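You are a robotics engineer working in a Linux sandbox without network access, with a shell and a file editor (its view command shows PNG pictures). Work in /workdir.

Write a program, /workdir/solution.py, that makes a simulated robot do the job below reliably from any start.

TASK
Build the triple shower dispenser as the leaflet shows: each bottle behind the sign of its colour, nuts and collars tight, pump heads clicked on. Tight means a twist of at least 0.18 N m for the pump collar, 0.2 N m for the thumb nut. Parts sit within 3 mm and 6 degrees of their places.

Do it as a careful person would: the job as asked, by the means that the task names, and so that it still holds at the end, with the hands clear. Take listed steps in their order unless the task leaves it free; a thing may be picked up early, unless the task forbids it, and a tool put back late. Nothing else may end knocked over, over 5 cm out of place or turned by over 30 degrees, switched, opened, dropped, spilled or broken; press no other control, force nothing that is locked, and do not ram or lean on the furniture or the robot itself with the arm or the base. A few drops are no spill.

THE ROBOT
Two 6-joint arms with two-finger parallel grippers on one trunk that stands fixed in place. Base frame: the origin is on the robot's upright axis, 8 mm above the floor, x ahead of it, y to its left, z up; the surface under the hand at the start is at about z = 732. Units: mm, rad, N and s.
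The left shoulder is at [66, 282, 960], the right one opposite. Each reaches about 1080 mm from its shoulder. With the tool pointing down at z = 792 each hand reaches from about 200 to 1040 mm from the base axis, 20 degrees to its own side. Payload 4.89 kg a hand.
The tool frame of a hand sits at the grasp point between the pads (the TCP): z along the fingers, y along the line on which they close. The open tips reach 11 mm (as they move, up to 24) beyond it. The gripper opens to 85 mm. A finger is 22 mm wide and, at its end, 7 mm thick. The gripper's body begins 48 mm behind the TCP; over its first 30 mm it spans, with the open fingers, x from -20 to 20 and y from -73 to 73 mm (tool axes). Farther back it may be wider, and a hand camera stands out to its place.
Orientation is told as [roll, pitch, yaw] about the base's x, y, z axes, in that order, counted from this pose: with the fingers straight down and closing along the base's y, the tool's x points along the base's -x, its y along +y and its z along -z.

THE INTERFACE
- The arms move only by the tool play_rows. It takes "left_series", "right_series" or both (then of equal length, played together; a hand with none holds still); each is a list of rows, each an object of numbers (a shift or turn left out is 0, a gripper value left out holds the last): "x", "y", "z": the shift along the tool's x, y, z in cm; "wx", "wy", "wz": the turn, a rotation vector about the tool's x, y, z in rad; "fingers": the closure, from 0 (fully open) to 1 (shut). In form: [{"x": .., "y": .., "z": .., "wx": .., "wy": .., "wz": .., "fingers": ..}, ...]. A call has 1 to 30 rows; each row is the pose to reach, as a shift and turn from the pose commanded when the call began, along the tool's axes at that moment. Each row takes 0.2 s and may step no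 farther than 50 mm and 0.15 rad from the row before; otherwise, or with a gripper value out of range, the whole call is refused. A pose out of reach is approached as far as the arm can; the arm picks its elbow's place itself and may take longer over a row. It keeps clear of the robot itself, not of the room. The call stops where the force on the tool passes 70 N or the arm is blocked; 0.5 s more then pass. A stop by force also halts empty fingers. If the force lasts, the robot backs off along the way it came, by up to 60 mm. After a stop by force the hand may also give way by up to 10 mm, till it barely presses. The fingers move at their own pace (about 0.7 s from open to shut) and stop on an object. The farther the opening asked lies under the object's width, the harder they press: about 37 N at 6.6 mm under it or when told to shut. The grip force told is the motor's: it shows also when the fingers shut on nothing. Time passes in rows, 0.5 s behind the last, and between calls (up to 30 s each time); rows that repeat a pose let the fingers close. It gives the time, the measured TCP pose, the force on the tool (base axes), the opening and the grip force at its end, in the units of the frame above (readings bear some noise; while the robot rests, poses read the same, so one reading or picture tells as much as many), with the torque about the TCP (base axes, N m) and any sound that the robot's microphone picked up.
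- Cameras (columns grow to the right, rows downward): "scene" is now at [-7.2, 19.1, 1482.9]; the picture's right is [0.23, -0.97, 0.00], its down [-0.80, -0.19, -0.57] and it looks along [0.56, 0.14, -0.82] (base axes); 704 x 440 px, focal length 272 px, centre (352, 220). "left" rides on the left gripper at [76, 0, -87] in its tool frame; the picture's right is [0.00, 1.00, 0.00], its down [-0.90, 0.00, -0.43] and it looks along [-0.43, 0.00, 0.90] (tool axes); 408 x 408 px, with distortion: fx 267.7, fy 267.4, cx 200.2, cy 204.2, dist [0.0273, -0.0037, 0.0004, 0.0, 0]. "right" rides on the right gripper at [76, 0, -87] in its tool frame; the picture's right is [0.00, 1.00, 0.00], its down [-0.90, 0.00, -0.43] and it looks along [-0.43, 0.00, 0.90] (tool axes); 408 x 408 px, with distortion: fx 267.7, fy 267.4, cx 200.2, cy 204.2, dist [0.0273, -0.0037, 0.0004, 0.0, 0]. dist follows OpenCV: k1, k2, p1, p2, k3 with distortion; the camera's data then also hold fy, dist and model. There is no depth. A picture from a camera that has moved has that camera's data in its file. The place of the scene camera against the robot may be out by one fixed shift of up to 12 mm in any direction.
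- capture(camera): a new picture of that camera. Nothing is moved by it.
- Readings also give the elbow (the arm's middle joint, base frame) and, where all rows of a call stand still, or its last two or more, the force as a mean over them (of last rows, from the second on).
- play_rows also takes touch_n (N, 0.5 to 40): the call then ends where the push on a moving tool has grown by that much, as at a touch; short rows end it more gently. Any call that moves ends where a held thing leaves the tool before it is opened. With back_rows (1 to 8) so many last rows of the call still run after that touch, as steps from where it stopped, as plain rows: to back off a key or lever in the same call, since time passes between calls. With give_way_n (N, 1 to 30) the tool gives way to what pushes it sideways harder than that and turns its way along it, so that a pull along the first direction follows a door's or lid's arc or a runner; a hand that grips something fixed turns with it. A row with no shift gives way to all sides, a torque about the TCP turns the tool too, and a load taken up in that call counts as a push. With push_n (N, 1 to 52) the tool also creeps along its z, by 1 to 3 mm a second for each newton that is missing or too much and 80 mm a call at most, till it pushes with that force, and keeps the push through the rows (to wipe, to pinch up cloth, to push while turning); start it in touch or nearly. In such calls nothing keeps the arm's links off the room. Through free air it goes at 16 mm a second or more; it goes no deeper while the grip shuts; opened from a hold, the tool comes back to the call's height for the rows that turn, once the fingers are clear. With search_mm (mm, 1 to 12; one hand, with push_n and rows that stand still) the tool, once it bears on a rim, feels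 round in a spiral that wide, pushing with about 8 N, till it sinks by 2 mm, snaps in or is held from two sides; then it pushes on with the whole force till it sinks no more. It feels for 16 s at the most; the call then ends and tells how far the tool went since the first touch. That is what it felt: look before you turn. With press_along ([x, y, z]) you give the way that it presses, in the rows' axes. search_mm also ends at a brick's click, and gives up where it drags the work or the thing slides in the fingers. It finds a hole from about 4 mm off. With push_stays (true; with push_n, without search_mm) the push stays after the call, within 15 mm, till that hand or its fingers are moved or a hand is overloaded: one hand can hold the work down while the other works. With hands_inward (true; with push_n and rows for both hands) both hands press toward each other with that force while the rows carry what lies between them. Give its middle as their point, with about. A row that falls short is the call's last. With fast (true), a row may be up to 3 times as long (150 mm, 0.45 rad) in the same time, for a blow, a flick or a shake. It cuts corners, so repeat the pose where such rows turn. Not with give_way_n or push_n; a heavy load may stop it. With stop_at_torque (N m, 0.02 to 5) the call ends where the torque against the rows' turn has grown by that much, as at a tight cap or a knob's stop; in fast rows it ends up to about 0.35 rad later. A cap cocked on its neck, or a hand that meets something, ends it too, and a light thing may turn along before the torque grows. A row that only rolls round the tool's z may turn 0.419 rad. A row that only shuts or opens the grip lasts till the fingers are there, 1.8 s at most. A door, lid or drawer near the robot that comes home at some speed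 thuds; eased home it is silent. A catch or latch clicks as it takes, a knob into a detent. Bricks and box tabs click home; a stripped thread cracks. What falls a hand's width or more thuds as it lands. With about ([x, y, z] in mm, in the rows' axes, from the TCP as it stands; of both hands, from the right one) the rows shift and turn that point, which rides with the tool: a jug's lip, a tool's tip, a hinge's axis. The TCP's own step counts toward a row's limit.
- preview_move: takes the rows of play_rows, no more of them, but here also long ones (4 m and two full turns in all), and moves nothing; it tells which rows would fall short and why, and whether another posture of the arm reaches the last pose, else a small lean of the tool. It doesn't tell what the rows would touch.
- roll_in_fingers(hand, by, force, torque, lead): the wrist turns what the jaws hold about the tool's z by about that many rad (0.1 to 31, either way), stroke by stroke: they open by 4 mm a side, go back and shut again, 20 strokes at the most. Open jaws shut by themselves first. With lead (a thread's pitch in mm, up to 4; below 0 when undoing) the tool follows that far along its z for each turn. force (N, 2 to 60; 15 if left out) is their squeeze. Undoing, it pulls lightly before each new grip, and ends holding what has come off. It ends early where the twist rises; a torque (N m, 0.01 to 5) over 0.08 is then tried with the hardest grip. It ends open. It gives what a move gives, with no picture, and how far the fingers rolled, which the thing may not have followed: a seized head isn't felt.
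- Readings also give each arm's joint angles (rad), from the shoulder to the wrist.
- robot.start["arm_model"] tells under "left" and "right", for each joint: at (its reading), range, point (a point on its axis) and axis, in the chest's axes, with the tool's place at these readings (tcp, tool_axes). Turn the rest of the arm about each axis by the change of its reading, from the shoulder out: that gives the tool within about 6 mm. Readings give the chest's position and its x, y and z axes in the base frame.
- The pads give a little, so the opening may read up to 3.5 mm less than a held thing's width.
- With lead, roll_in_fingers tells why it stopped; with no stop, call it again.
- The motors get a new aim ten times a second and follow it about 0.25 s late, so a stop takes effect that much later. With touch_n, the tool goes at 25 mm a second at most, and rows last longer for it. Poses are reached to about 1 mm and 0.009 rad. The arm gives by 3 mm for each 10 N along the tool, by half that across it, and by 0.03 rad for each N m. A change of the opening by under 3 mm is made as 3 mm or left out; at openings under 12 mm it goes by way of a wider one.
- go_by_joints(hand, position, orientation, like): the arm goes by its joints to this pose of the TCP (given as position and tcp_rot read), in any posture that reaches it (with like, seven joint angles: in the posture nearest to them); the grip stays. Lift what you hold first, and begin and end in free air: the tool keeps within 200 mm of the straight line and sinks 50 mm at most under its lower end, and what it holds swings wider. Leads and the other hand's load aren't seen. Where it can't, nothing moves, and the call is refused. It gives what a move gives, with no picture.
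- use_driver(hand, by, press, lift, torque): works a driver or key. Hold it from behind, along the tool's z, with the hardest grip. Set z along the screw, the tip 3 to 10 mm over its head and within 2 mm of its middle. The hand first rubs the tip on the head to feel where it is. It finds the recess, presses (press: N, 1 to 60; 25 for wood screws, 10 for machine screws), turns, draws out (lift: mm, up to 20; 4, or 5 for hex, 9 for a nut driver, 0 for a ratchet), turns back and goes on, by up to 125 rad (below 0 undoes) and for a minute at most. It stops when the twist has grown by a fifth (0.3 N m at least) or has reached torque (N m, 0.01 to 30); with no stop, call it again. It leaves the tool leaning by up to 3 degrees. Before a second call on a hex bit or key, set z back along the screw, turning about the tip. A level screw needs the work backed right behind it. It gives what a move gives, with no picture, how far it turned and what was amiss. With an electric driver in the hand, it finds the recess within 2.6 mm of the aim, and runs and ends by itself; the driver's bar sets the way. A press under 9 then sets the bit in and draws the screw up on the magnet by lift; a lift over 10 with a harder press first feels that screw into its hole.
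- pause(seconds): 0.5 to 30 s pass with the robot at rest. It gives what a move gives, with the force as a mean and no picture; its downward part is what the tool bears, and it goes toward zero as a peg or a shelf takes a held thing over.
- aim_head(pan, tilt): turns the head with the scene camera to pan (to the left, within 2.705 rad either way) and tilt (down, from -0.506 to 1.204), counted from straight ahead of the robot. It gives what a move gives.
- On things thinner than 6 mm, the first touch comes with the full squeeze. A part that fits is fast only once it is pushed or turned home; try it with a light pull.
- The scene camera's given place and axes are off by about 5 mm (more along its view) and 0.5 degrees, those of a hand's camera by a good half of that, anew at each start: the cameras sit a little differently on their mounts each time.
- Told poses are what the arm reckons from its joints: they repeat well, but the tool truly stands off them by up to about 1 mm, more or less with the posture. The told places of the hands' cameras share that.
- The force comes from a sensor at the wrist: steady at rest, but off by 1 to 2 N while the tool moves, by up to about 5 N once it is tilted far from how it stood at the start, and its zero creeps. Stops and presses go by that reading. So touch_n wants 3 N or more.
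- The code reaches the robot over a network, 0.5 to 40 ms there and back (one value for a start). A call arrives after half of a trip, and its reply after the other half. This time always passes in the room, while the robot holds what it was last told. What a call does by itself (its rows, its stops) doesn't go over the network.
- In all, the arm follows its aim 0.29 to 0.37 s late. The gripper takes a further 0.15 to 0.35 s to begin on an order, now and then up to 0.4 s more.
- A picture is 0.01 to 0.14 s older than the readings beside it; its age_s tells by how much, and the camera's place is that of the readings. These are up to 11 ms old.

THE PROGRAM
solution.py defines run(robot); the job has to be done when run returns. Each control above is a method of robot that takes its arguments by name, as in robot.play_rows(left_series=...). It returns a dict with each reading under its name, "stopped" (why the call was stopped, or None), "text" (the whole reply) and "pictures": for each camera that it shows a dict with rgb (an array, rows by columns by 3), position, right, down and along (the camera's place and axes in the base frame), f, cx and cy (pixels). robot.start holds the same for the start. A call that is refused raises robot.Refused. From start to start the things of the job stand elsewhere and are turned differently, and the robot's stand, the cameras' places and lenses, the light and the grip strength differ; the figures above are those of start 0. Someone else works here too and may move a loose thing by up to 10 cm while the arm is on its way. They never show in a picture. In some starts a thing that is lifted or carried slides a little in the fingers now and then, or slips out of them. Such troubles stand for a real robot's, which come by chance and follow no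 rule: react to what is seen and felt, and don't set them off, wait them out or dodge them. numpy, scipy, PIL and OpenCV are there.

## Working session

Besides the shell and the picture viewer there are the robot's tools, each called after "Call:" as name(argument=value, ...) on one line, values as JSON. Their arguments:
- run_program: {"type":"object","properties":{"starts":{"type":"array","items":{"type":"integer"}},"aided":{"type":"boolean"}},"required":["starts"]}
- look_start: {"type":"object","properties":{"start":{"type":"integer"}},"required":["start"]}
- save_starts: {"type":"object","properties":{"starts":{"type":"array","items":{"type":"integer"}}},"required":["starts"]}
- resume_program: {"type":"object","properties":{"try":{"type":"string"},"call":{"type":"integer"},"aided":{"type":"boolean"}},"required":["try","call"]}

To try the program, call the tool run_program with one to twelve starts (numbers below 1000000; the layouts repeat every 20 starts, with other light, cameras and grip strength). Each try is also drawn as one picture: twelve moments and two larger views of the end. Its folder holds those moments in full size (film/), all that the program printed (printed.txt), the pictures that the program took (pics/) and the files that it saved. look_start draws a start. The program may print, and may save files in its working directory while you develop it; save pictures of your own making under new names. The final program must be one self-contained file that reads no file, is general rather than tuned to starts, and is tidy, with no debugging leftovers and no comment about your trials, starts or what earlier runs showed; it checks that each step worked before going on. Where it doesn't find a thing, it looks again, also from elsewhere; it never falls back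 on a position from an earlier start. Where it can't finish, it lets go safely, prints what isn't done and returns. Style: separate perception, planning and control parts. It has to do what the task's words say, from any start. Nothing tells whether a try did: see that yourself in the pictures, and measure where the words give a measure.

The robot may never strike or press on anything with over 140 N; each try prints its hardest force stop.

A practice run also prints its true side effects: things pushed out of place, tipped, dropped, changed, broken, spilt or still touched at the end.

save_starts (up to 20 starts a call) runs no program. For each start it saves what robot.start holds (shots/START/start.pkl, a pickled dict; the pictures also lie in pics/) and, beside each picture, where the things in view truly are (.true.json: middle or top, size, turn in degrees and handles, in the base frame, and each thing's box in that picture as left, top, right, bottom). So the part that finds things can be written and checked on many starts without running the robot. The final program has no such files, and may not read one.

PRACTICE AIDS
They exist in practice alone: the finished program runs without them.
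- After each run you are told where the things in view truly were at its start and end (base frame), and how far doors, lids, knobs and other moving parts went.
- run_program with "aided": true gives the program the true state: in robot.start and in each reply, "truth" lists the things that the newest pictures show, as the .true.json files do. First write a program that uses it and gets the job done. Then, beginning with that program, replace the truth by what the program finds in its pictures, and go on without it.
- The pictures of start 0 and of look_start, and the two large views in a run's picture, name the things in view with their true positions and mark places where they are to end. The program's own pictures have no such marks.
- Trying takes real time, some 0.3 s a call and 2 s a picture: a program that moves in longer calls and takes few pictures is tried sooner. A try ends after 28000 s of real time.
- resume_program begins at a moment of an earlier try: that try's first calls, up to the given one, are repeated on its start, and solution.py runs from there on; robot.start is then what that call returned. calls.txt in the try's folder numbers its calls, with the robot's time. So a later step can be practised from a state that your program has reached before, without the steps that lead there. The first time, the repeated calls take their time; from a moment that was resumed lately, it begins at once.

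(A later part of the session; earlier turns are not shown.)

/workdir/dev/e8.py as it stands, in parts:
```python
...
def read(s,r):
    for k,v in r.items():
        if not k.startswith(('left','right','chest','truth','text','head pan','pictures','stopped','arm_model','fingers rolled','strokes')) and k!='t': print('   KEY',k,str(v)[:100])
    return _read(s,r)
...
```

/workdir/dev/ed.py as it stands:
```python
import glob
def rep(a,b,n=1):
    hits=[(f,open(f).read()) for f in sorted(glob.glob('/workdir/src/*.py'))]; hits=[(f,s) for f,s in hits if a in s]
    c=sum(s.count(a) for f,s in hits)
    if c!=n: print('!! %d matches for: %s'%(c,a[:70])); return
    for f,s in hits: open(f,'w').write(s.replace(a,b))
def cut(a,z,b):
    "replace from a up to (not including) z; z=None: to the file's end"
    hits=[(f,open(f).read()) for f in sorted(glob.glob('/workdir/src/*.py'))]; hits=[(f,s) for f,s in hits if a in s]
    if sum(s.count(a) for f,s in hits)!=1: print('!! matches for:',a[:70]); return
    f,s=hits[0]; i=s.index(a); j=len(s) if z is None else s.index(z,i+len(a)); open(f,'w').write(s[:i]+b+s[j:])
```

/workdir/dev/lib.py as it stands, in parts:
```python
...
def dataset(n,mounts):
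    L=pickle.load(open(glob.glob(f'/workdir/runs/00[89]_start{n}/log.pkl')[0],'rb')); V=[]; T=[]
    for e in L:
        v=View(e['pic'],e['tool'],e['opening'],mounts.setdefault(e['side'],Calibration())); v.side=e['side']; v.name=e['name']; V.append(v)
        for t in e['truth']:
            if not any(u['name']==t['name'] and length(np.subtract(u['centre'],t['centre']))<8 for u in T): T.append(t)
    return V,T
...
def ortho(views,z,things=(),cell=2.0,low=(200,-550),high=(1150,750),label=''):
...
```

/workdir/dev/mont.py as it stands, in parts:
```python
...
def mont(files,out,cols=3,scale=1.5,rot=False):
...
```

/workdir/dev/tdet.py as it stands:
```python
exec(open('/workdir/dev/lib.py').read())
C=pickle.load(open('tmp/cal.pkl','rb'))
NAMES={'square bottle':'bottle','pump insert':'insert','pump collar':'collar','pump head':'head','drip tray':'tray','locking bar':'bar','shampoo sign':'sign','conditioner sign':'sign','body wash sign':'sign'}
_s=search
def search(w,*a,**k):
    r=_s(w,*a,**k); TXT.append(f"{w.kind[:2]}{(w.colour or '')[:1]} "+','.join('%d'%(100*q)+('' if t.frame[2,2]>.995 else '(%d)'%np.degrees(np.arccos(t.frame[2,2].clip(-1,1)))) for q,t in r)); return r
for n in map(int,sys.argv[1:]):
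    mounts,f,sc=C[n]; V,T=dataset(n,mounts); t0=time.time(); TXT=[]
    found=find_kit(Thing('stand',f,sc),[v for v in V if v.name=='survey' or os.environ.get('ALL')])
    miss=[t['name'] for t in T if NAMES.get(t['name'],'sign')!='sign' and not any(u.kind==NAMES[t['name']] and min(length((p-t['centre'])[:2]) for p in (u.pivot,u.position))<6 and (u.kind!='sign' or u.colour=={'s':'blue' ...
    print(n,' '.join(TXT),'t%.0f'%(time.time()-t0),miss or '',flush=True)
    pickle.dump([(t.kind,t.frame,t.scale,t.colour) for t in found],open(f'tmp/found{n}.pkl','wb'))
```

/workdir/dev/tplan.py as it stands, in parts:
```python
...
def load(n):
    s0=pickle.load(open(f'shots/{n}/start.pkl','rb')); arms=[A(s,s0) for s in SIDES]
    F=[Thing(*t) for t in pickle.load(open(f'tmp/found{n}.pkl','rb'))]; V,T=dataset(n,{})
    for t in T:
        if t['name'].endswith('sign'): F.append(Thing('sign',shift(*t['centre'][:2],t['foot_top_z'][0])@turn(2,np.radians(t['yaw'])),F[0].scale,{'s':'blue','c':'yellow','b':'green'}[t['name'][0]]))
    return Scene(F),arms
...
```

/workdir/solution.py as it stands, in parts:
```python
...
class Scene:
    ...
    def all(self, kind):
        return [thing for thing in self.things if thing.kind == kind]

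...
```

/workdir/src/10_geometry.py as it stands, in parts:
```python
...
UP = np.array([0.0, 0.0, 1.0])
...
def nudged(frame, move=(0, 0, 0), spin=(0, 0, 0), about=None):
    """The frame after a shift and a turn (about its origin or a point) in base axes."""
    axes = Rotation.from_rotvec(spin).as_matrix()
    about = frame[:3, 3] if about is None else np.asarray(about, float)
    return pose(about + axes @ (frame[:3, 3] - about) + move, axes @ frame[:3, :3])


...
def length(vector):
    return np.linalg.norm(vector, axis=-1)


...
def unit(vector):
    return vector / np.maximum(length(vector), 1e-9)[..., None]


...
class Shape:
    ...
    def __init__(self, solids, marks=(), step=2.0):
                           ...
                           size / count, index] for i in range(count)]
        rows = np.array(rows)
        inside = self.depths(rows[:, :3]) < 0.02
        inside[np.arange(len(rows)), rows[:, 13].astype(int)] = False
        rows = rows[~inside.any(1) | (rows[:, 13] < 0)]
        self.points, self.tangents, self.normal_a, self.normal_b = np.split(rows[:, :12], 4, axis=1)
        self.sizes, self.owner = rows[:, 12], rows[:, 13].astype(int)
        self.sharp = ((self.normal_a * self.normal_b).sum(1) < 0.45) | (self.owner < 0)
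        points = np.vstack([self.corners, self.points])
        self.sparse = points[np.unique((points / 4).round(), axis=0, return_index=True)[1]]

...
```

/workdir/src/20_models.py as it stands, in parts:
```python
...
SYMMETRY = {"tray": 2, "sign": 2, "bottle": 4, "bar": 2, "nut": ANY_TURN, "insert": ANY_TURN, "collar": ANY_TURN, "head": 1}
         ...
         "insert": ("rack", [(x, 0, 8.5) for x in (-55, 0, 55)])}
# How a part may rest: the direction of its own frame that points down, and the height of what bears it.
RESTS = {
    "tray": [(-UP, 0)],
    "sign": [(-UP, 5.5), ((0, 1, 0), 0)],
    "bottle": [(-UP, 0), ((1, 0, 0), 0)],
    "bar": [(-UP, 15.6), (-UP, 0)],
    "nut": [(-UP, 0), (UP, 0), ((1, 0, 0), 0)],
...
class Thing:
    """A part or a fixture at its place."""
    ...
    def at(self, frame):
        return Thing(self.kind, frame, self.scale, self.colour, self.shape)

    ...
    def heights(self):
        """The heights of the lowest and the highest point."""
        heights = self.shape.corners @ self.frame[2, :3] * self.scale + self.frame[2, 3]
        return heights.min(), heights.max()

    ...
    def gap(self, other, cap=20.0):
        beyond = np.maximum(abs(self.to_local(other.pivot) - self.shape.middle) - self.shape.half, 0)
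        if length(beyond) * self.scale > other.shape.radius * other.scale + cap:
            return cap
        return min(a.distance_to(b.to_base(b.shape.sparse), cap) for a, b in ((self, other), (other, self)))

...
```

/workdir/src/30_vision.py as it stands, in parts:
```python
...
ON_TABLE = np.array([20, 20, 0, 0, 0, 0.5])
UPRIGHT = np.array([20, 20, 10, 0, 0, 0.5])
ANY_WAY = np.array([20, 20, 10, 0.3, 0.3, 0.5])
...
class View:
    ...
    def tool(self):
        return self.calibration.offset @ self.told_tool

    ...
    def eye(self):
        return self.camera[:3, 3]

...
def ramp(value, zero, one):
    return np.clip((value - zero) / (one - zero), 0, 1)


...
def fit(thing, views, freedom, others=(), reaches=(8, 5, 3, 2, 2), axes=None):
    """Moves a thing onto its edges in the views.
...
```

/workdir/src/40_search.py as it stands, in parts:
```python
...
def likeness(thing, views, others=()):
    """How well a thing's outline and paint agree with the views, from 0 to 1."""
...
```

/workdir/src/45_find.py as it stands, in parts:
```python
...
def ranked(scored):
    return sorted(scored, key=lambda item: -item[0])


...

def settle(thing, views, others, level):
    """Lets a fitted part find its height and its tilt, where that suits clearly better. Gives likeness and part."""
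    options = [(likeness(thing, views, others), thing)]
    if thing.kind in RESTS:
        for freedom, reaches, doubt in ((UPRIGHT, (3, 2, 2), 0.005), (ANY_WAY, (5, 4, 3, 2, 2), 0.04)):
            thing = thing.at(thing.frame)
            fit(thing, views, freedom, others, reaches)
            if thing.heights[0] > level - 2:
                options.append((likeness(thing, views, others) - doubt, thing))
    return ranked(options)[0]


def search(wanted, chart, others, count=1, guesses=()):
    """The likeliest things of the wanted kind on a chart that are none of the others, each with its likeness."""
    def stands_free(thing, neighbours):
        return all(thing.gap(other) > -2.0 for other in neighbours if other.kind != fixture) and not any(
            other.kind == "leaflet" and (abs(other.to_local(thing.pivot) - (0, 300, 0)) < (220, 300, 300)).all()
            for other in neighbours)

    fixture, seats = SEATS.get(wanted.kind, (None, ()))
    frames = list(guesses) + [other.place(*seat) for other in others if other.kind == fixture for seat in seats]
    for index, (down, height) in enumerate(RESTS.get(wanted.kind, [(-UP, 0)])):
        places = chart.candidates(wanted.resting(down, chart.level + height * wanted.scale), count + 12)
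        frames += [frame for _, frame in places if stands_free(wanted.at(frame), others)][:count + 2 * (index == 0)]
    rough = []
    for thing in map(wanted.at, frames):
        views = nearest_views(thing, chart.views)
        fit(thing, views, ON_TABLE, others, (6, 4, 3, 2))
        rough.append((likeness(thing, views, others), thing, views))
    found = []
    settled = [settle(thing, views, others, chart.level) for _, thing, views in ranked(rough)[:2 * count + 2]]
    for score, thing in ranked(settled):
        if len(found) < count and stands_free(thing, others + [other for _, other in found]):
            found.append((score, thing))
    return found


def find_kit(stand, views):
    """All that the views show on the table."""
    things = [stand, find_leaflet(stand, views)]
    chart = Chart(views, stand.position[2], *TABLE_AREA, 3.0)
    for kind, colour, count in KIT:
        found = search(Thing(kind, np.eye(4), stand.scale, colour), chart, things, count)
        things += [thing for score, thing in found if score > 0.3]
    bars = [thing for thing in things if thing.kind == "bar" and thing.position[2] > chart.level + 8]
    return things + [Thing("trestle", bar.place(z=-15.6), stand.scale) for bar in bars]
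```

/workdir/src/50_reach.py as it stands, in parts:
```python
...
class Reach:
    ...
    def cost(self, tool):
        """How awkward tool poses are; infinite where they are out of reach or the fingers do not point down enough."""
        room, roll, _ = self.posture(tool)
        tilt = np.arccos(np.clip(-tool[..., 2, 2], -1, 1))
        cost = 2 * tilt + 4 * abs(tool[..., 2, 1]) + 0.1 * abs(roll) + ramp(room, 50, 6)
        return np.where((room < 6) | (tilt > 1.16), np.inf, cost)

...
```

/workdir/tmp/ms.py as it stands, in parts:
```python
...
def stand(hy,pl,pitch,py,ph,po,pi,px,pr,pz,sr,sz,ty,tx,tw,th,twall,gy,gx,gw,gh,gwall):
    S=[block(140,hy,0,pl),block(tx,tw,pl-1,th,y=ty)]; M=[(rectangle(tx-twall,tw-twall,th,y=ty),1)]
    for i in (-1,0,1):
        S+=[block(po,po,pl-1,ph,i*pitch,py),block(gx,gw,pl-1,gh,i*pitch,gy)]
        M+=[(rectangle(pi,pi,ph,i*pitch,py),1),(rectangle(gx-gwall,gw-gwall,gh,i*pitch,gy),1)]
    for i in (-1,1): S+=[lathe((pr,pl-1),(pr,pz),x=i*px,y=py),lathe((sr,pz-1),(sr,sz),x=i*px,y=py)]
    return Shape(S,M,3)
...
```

View /workdir/tmp/m.png

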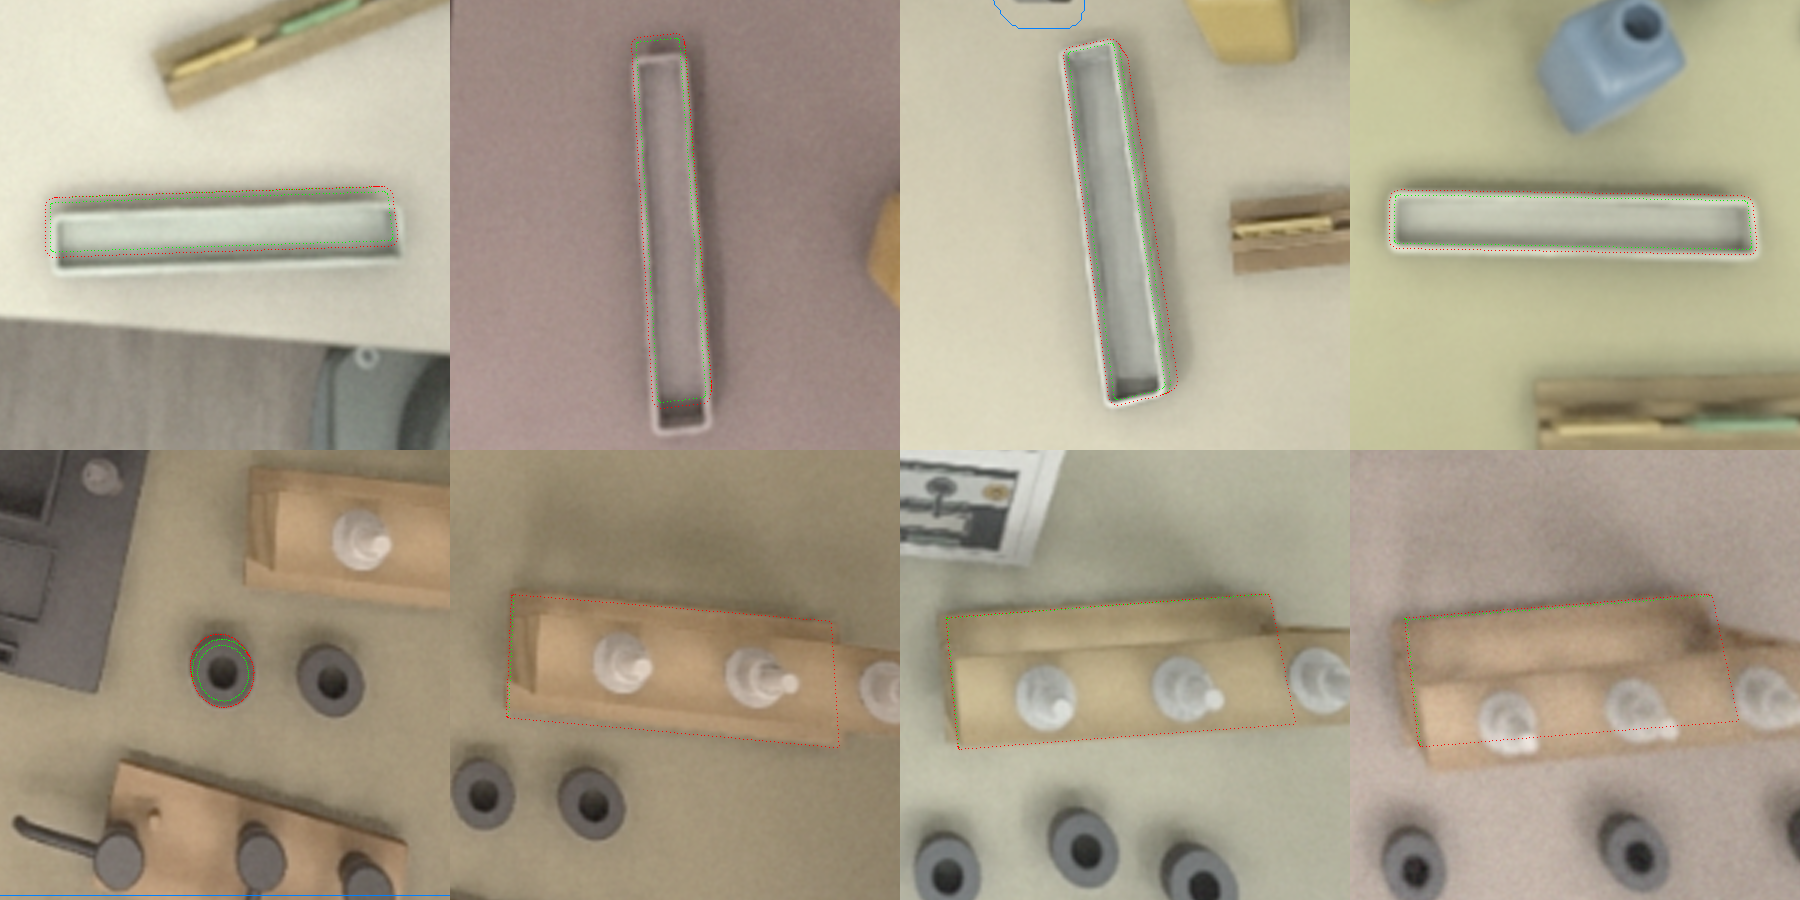

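```bash
cd /workdir && cat > tmp/e.py <<'E'
exec(open('/workdir/dev/ed.py').read())
rep("points = np.vstack([self.corners, self.points])","points = np.vstack([self.corners, self.points] + [corners.mean(0) for corners in solids])")
cut('def settle(','def search(','''def settle(thing, views, others, level):
    """Polishes a fit. Other starts, a free height and a tilt are taken where they suit better. Gives likeness and thing."""
    def tried(frame, freedom, reaches, doubt):
        trial = thing.at(frame)
        fit(trial, views, freedom, others, reaches)
        return (likeness(trial, views, others) - doubt) * (trial.heights[0] > level - 2.5), trial

    best = likeness(thing, views, others), thing
    if SYMMETRY.get(thing.kind, 2) == 2:
        for direction in unit(np.cross(UP, thing.frame[:3, 0])), thing.frame[:3, 0]:
            best = ranked([best] + [tried(nudged(best[1].frame, direction * way), ON_TABLE, (3, 2, 2), 0.002)
                                    for way in (-9, -6, -3, 3, 6, 9)])[0]
    if thing.kind in RESTS:
        for freedom, reaches, doubt in ((UPRIGHT, (3, 2, 2), 0.004), (ANY_WAY, (5, 4, 3, 2, 2), 0.04)):
            best = ranked([best, tried(best[1].frame, freedom, reaches, doubt)])[0]
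    return best


''')
rep('''        found = search(Thing(kind, np.eye(4), stand.scale, colour), chart, things, count)
        things += [thing for score, thing in found if score > 0.3]
''','''        found = [result for scale in ((0.88, 0.96, 1.04) if kind == "board" else (stand.scale,))
                 for result in search(Thing(kind, np.eye(4), scale, colour), chart, things, count)]
        things += [thing for score, thing in ranked(found)[:count] if score > 0.3]
''')
rep('''        return all(thing.gap(other) > -2.0 for other in neighbours if other.kind != fixture) and not any(''',
'''        return all(thing.gap(other) > -2.0 for other in neighbours if {thing.kind, other.kind} not in NESTED) and not any(''')
rep('''# How a part may rest''','''NESTED = ({"sign", "holder"}, {"insert", "rack"}, {"head", "board"}, {"bar", "trestle"})
# How a part may rest''')
rep("ranked(rough)[:2 * count + 2]]","ranked(rough)[:2 * count + 1]]")
rep('''        cost = 2 * tilt + 4 * abs(tool[..., 2, 1]) + 0.1 * abs(roll) + ramp(room, 50, 6)
''','''        crossing = ramp(abs(tool[..., 1, 3] - self.base[1]), 250, 850)
        cost = 2 * tilt + 4 * abs(tool[..., 2, 1]) + 0.1 * abs(roll) + ramp(room, 50, 6) + 0.8 * crossing
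''')
rep('''        rough.append((likeness(thing, views, others), thing, views))
''','''        if not any(length(thing.pivot - other.pivot) < 2 and thing.frame[2, 2] == other.frame[2, 2] for _, other, _ in rough):
            rough.append((likeness(thing, views, others) + 0.02 * thing.frame[2, 2], thing, views))
''')
E
python3 tmp/e.py; (python3 dev/tdet.py 0 1 2 3 4 5 6 7 8 9 > tmp/a.txt 2>&1 & python3 dev/tdet.py 10 11 12 13 14 15 16 17 18 19 > tmp/b.txt 2>&1; wait; tail -qn 10 tmp/a.txt tmp/b.txt | sed -E 's/ ra .* (ho [0-9]+) .* (tr [0-9()]+) .* (bo [0-9]*) .* (t[0-9]+)/ \1 \2 \3 \4/' | tr '\n' ';')
```

```text
0 ho 85 tr 63 bo 26 t20 ;1 ho 83 tr 81 bo 51 t19 ;2 ho 72 tr 73 bo 35 t22 ;3 ho 74 tr 80 bo 44 t21 ;4 ho 85 tr 70 bo 45 t20 ;5 ho 78 tr 79 bo 45 t20 ;6 ho 75 tr 79 bo 58 t20 ;7 ho 76 tr 73 bo  t19 ;8 ho 66 tr 79 bo 50 t23 ;9 ho 71 tr 72 bo  t21 ;10 ho 71 tr 81 bo 47 t21 ;11 ho 82 tr 77 bo  t21 ;12 ho 81 tr 60 bo  t19 ;13 ho 78 tr 80 bo 67 t22 ;14 ho 82 tr 80 bo 43 t20 ;15 ho 82 tr 77 bo 65 t20 ;16 ho 85 tr 78 bo 40 t21 ;17 ho 78 tr 81 bo 46 t21 ;18 ho 55 tr 75 bo  t18 ;19 ho 75 tr 79 bo 33 t21 ;
```

```bash
cd /workdir && cat tmp/a.txt tmp/b.txt | sed -E 's/ ra .* he [^ ]+ (.*) in .*/ \1/; s/bo /,/g' | tr '\n' ';'; cat > tmp/a.py <<'E'
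exec(open('/workdir/dev/lib.py').read())
C=pickle.load(open('tmp/cal.pkl','rb')); ims=[]
for n in range(20):
    m,f,sc=C[n]; V,T=dataset(n,m); F=[Thing(*t) for t in pickle.load(open(f'tmp/found{n}.pkl','rb'))]
    ims.append(ortho([v for v in V if v.name=='survey'],f[2,3],[t for t in F if t.kind in('board','leaflet','holder')],3.3,label=str(n)))
mont(ims,'tmp/m.png',5,1)
E
python3 tmp/a.py
```

```text
0 ,56 ,67 ,26;1 ,63 ,63 ,51;2 ,54 ,78 ,35;3 ,67 ,80 ,44;4 ,62 ,77 ,45;5 ,88 ,28 ,45;6 ,62 ,74 ,58;7 ,63 ,68 ,;8 ,66 ,85 ,50;9 ,75 ,46 ,;10 ,71 ,56 ,47;11 ,77 ,52 ,;12 ,77 ,49 ,;13 ,52 ,68 ,67;14 ,60 ,81 ,43;15 ,65 ,63 ,65;16 ,55 ,56 ,40;17 ,63 ,75 ,46;18 ,64 ,59 ,;19 ,63 ,87 ,33;
```

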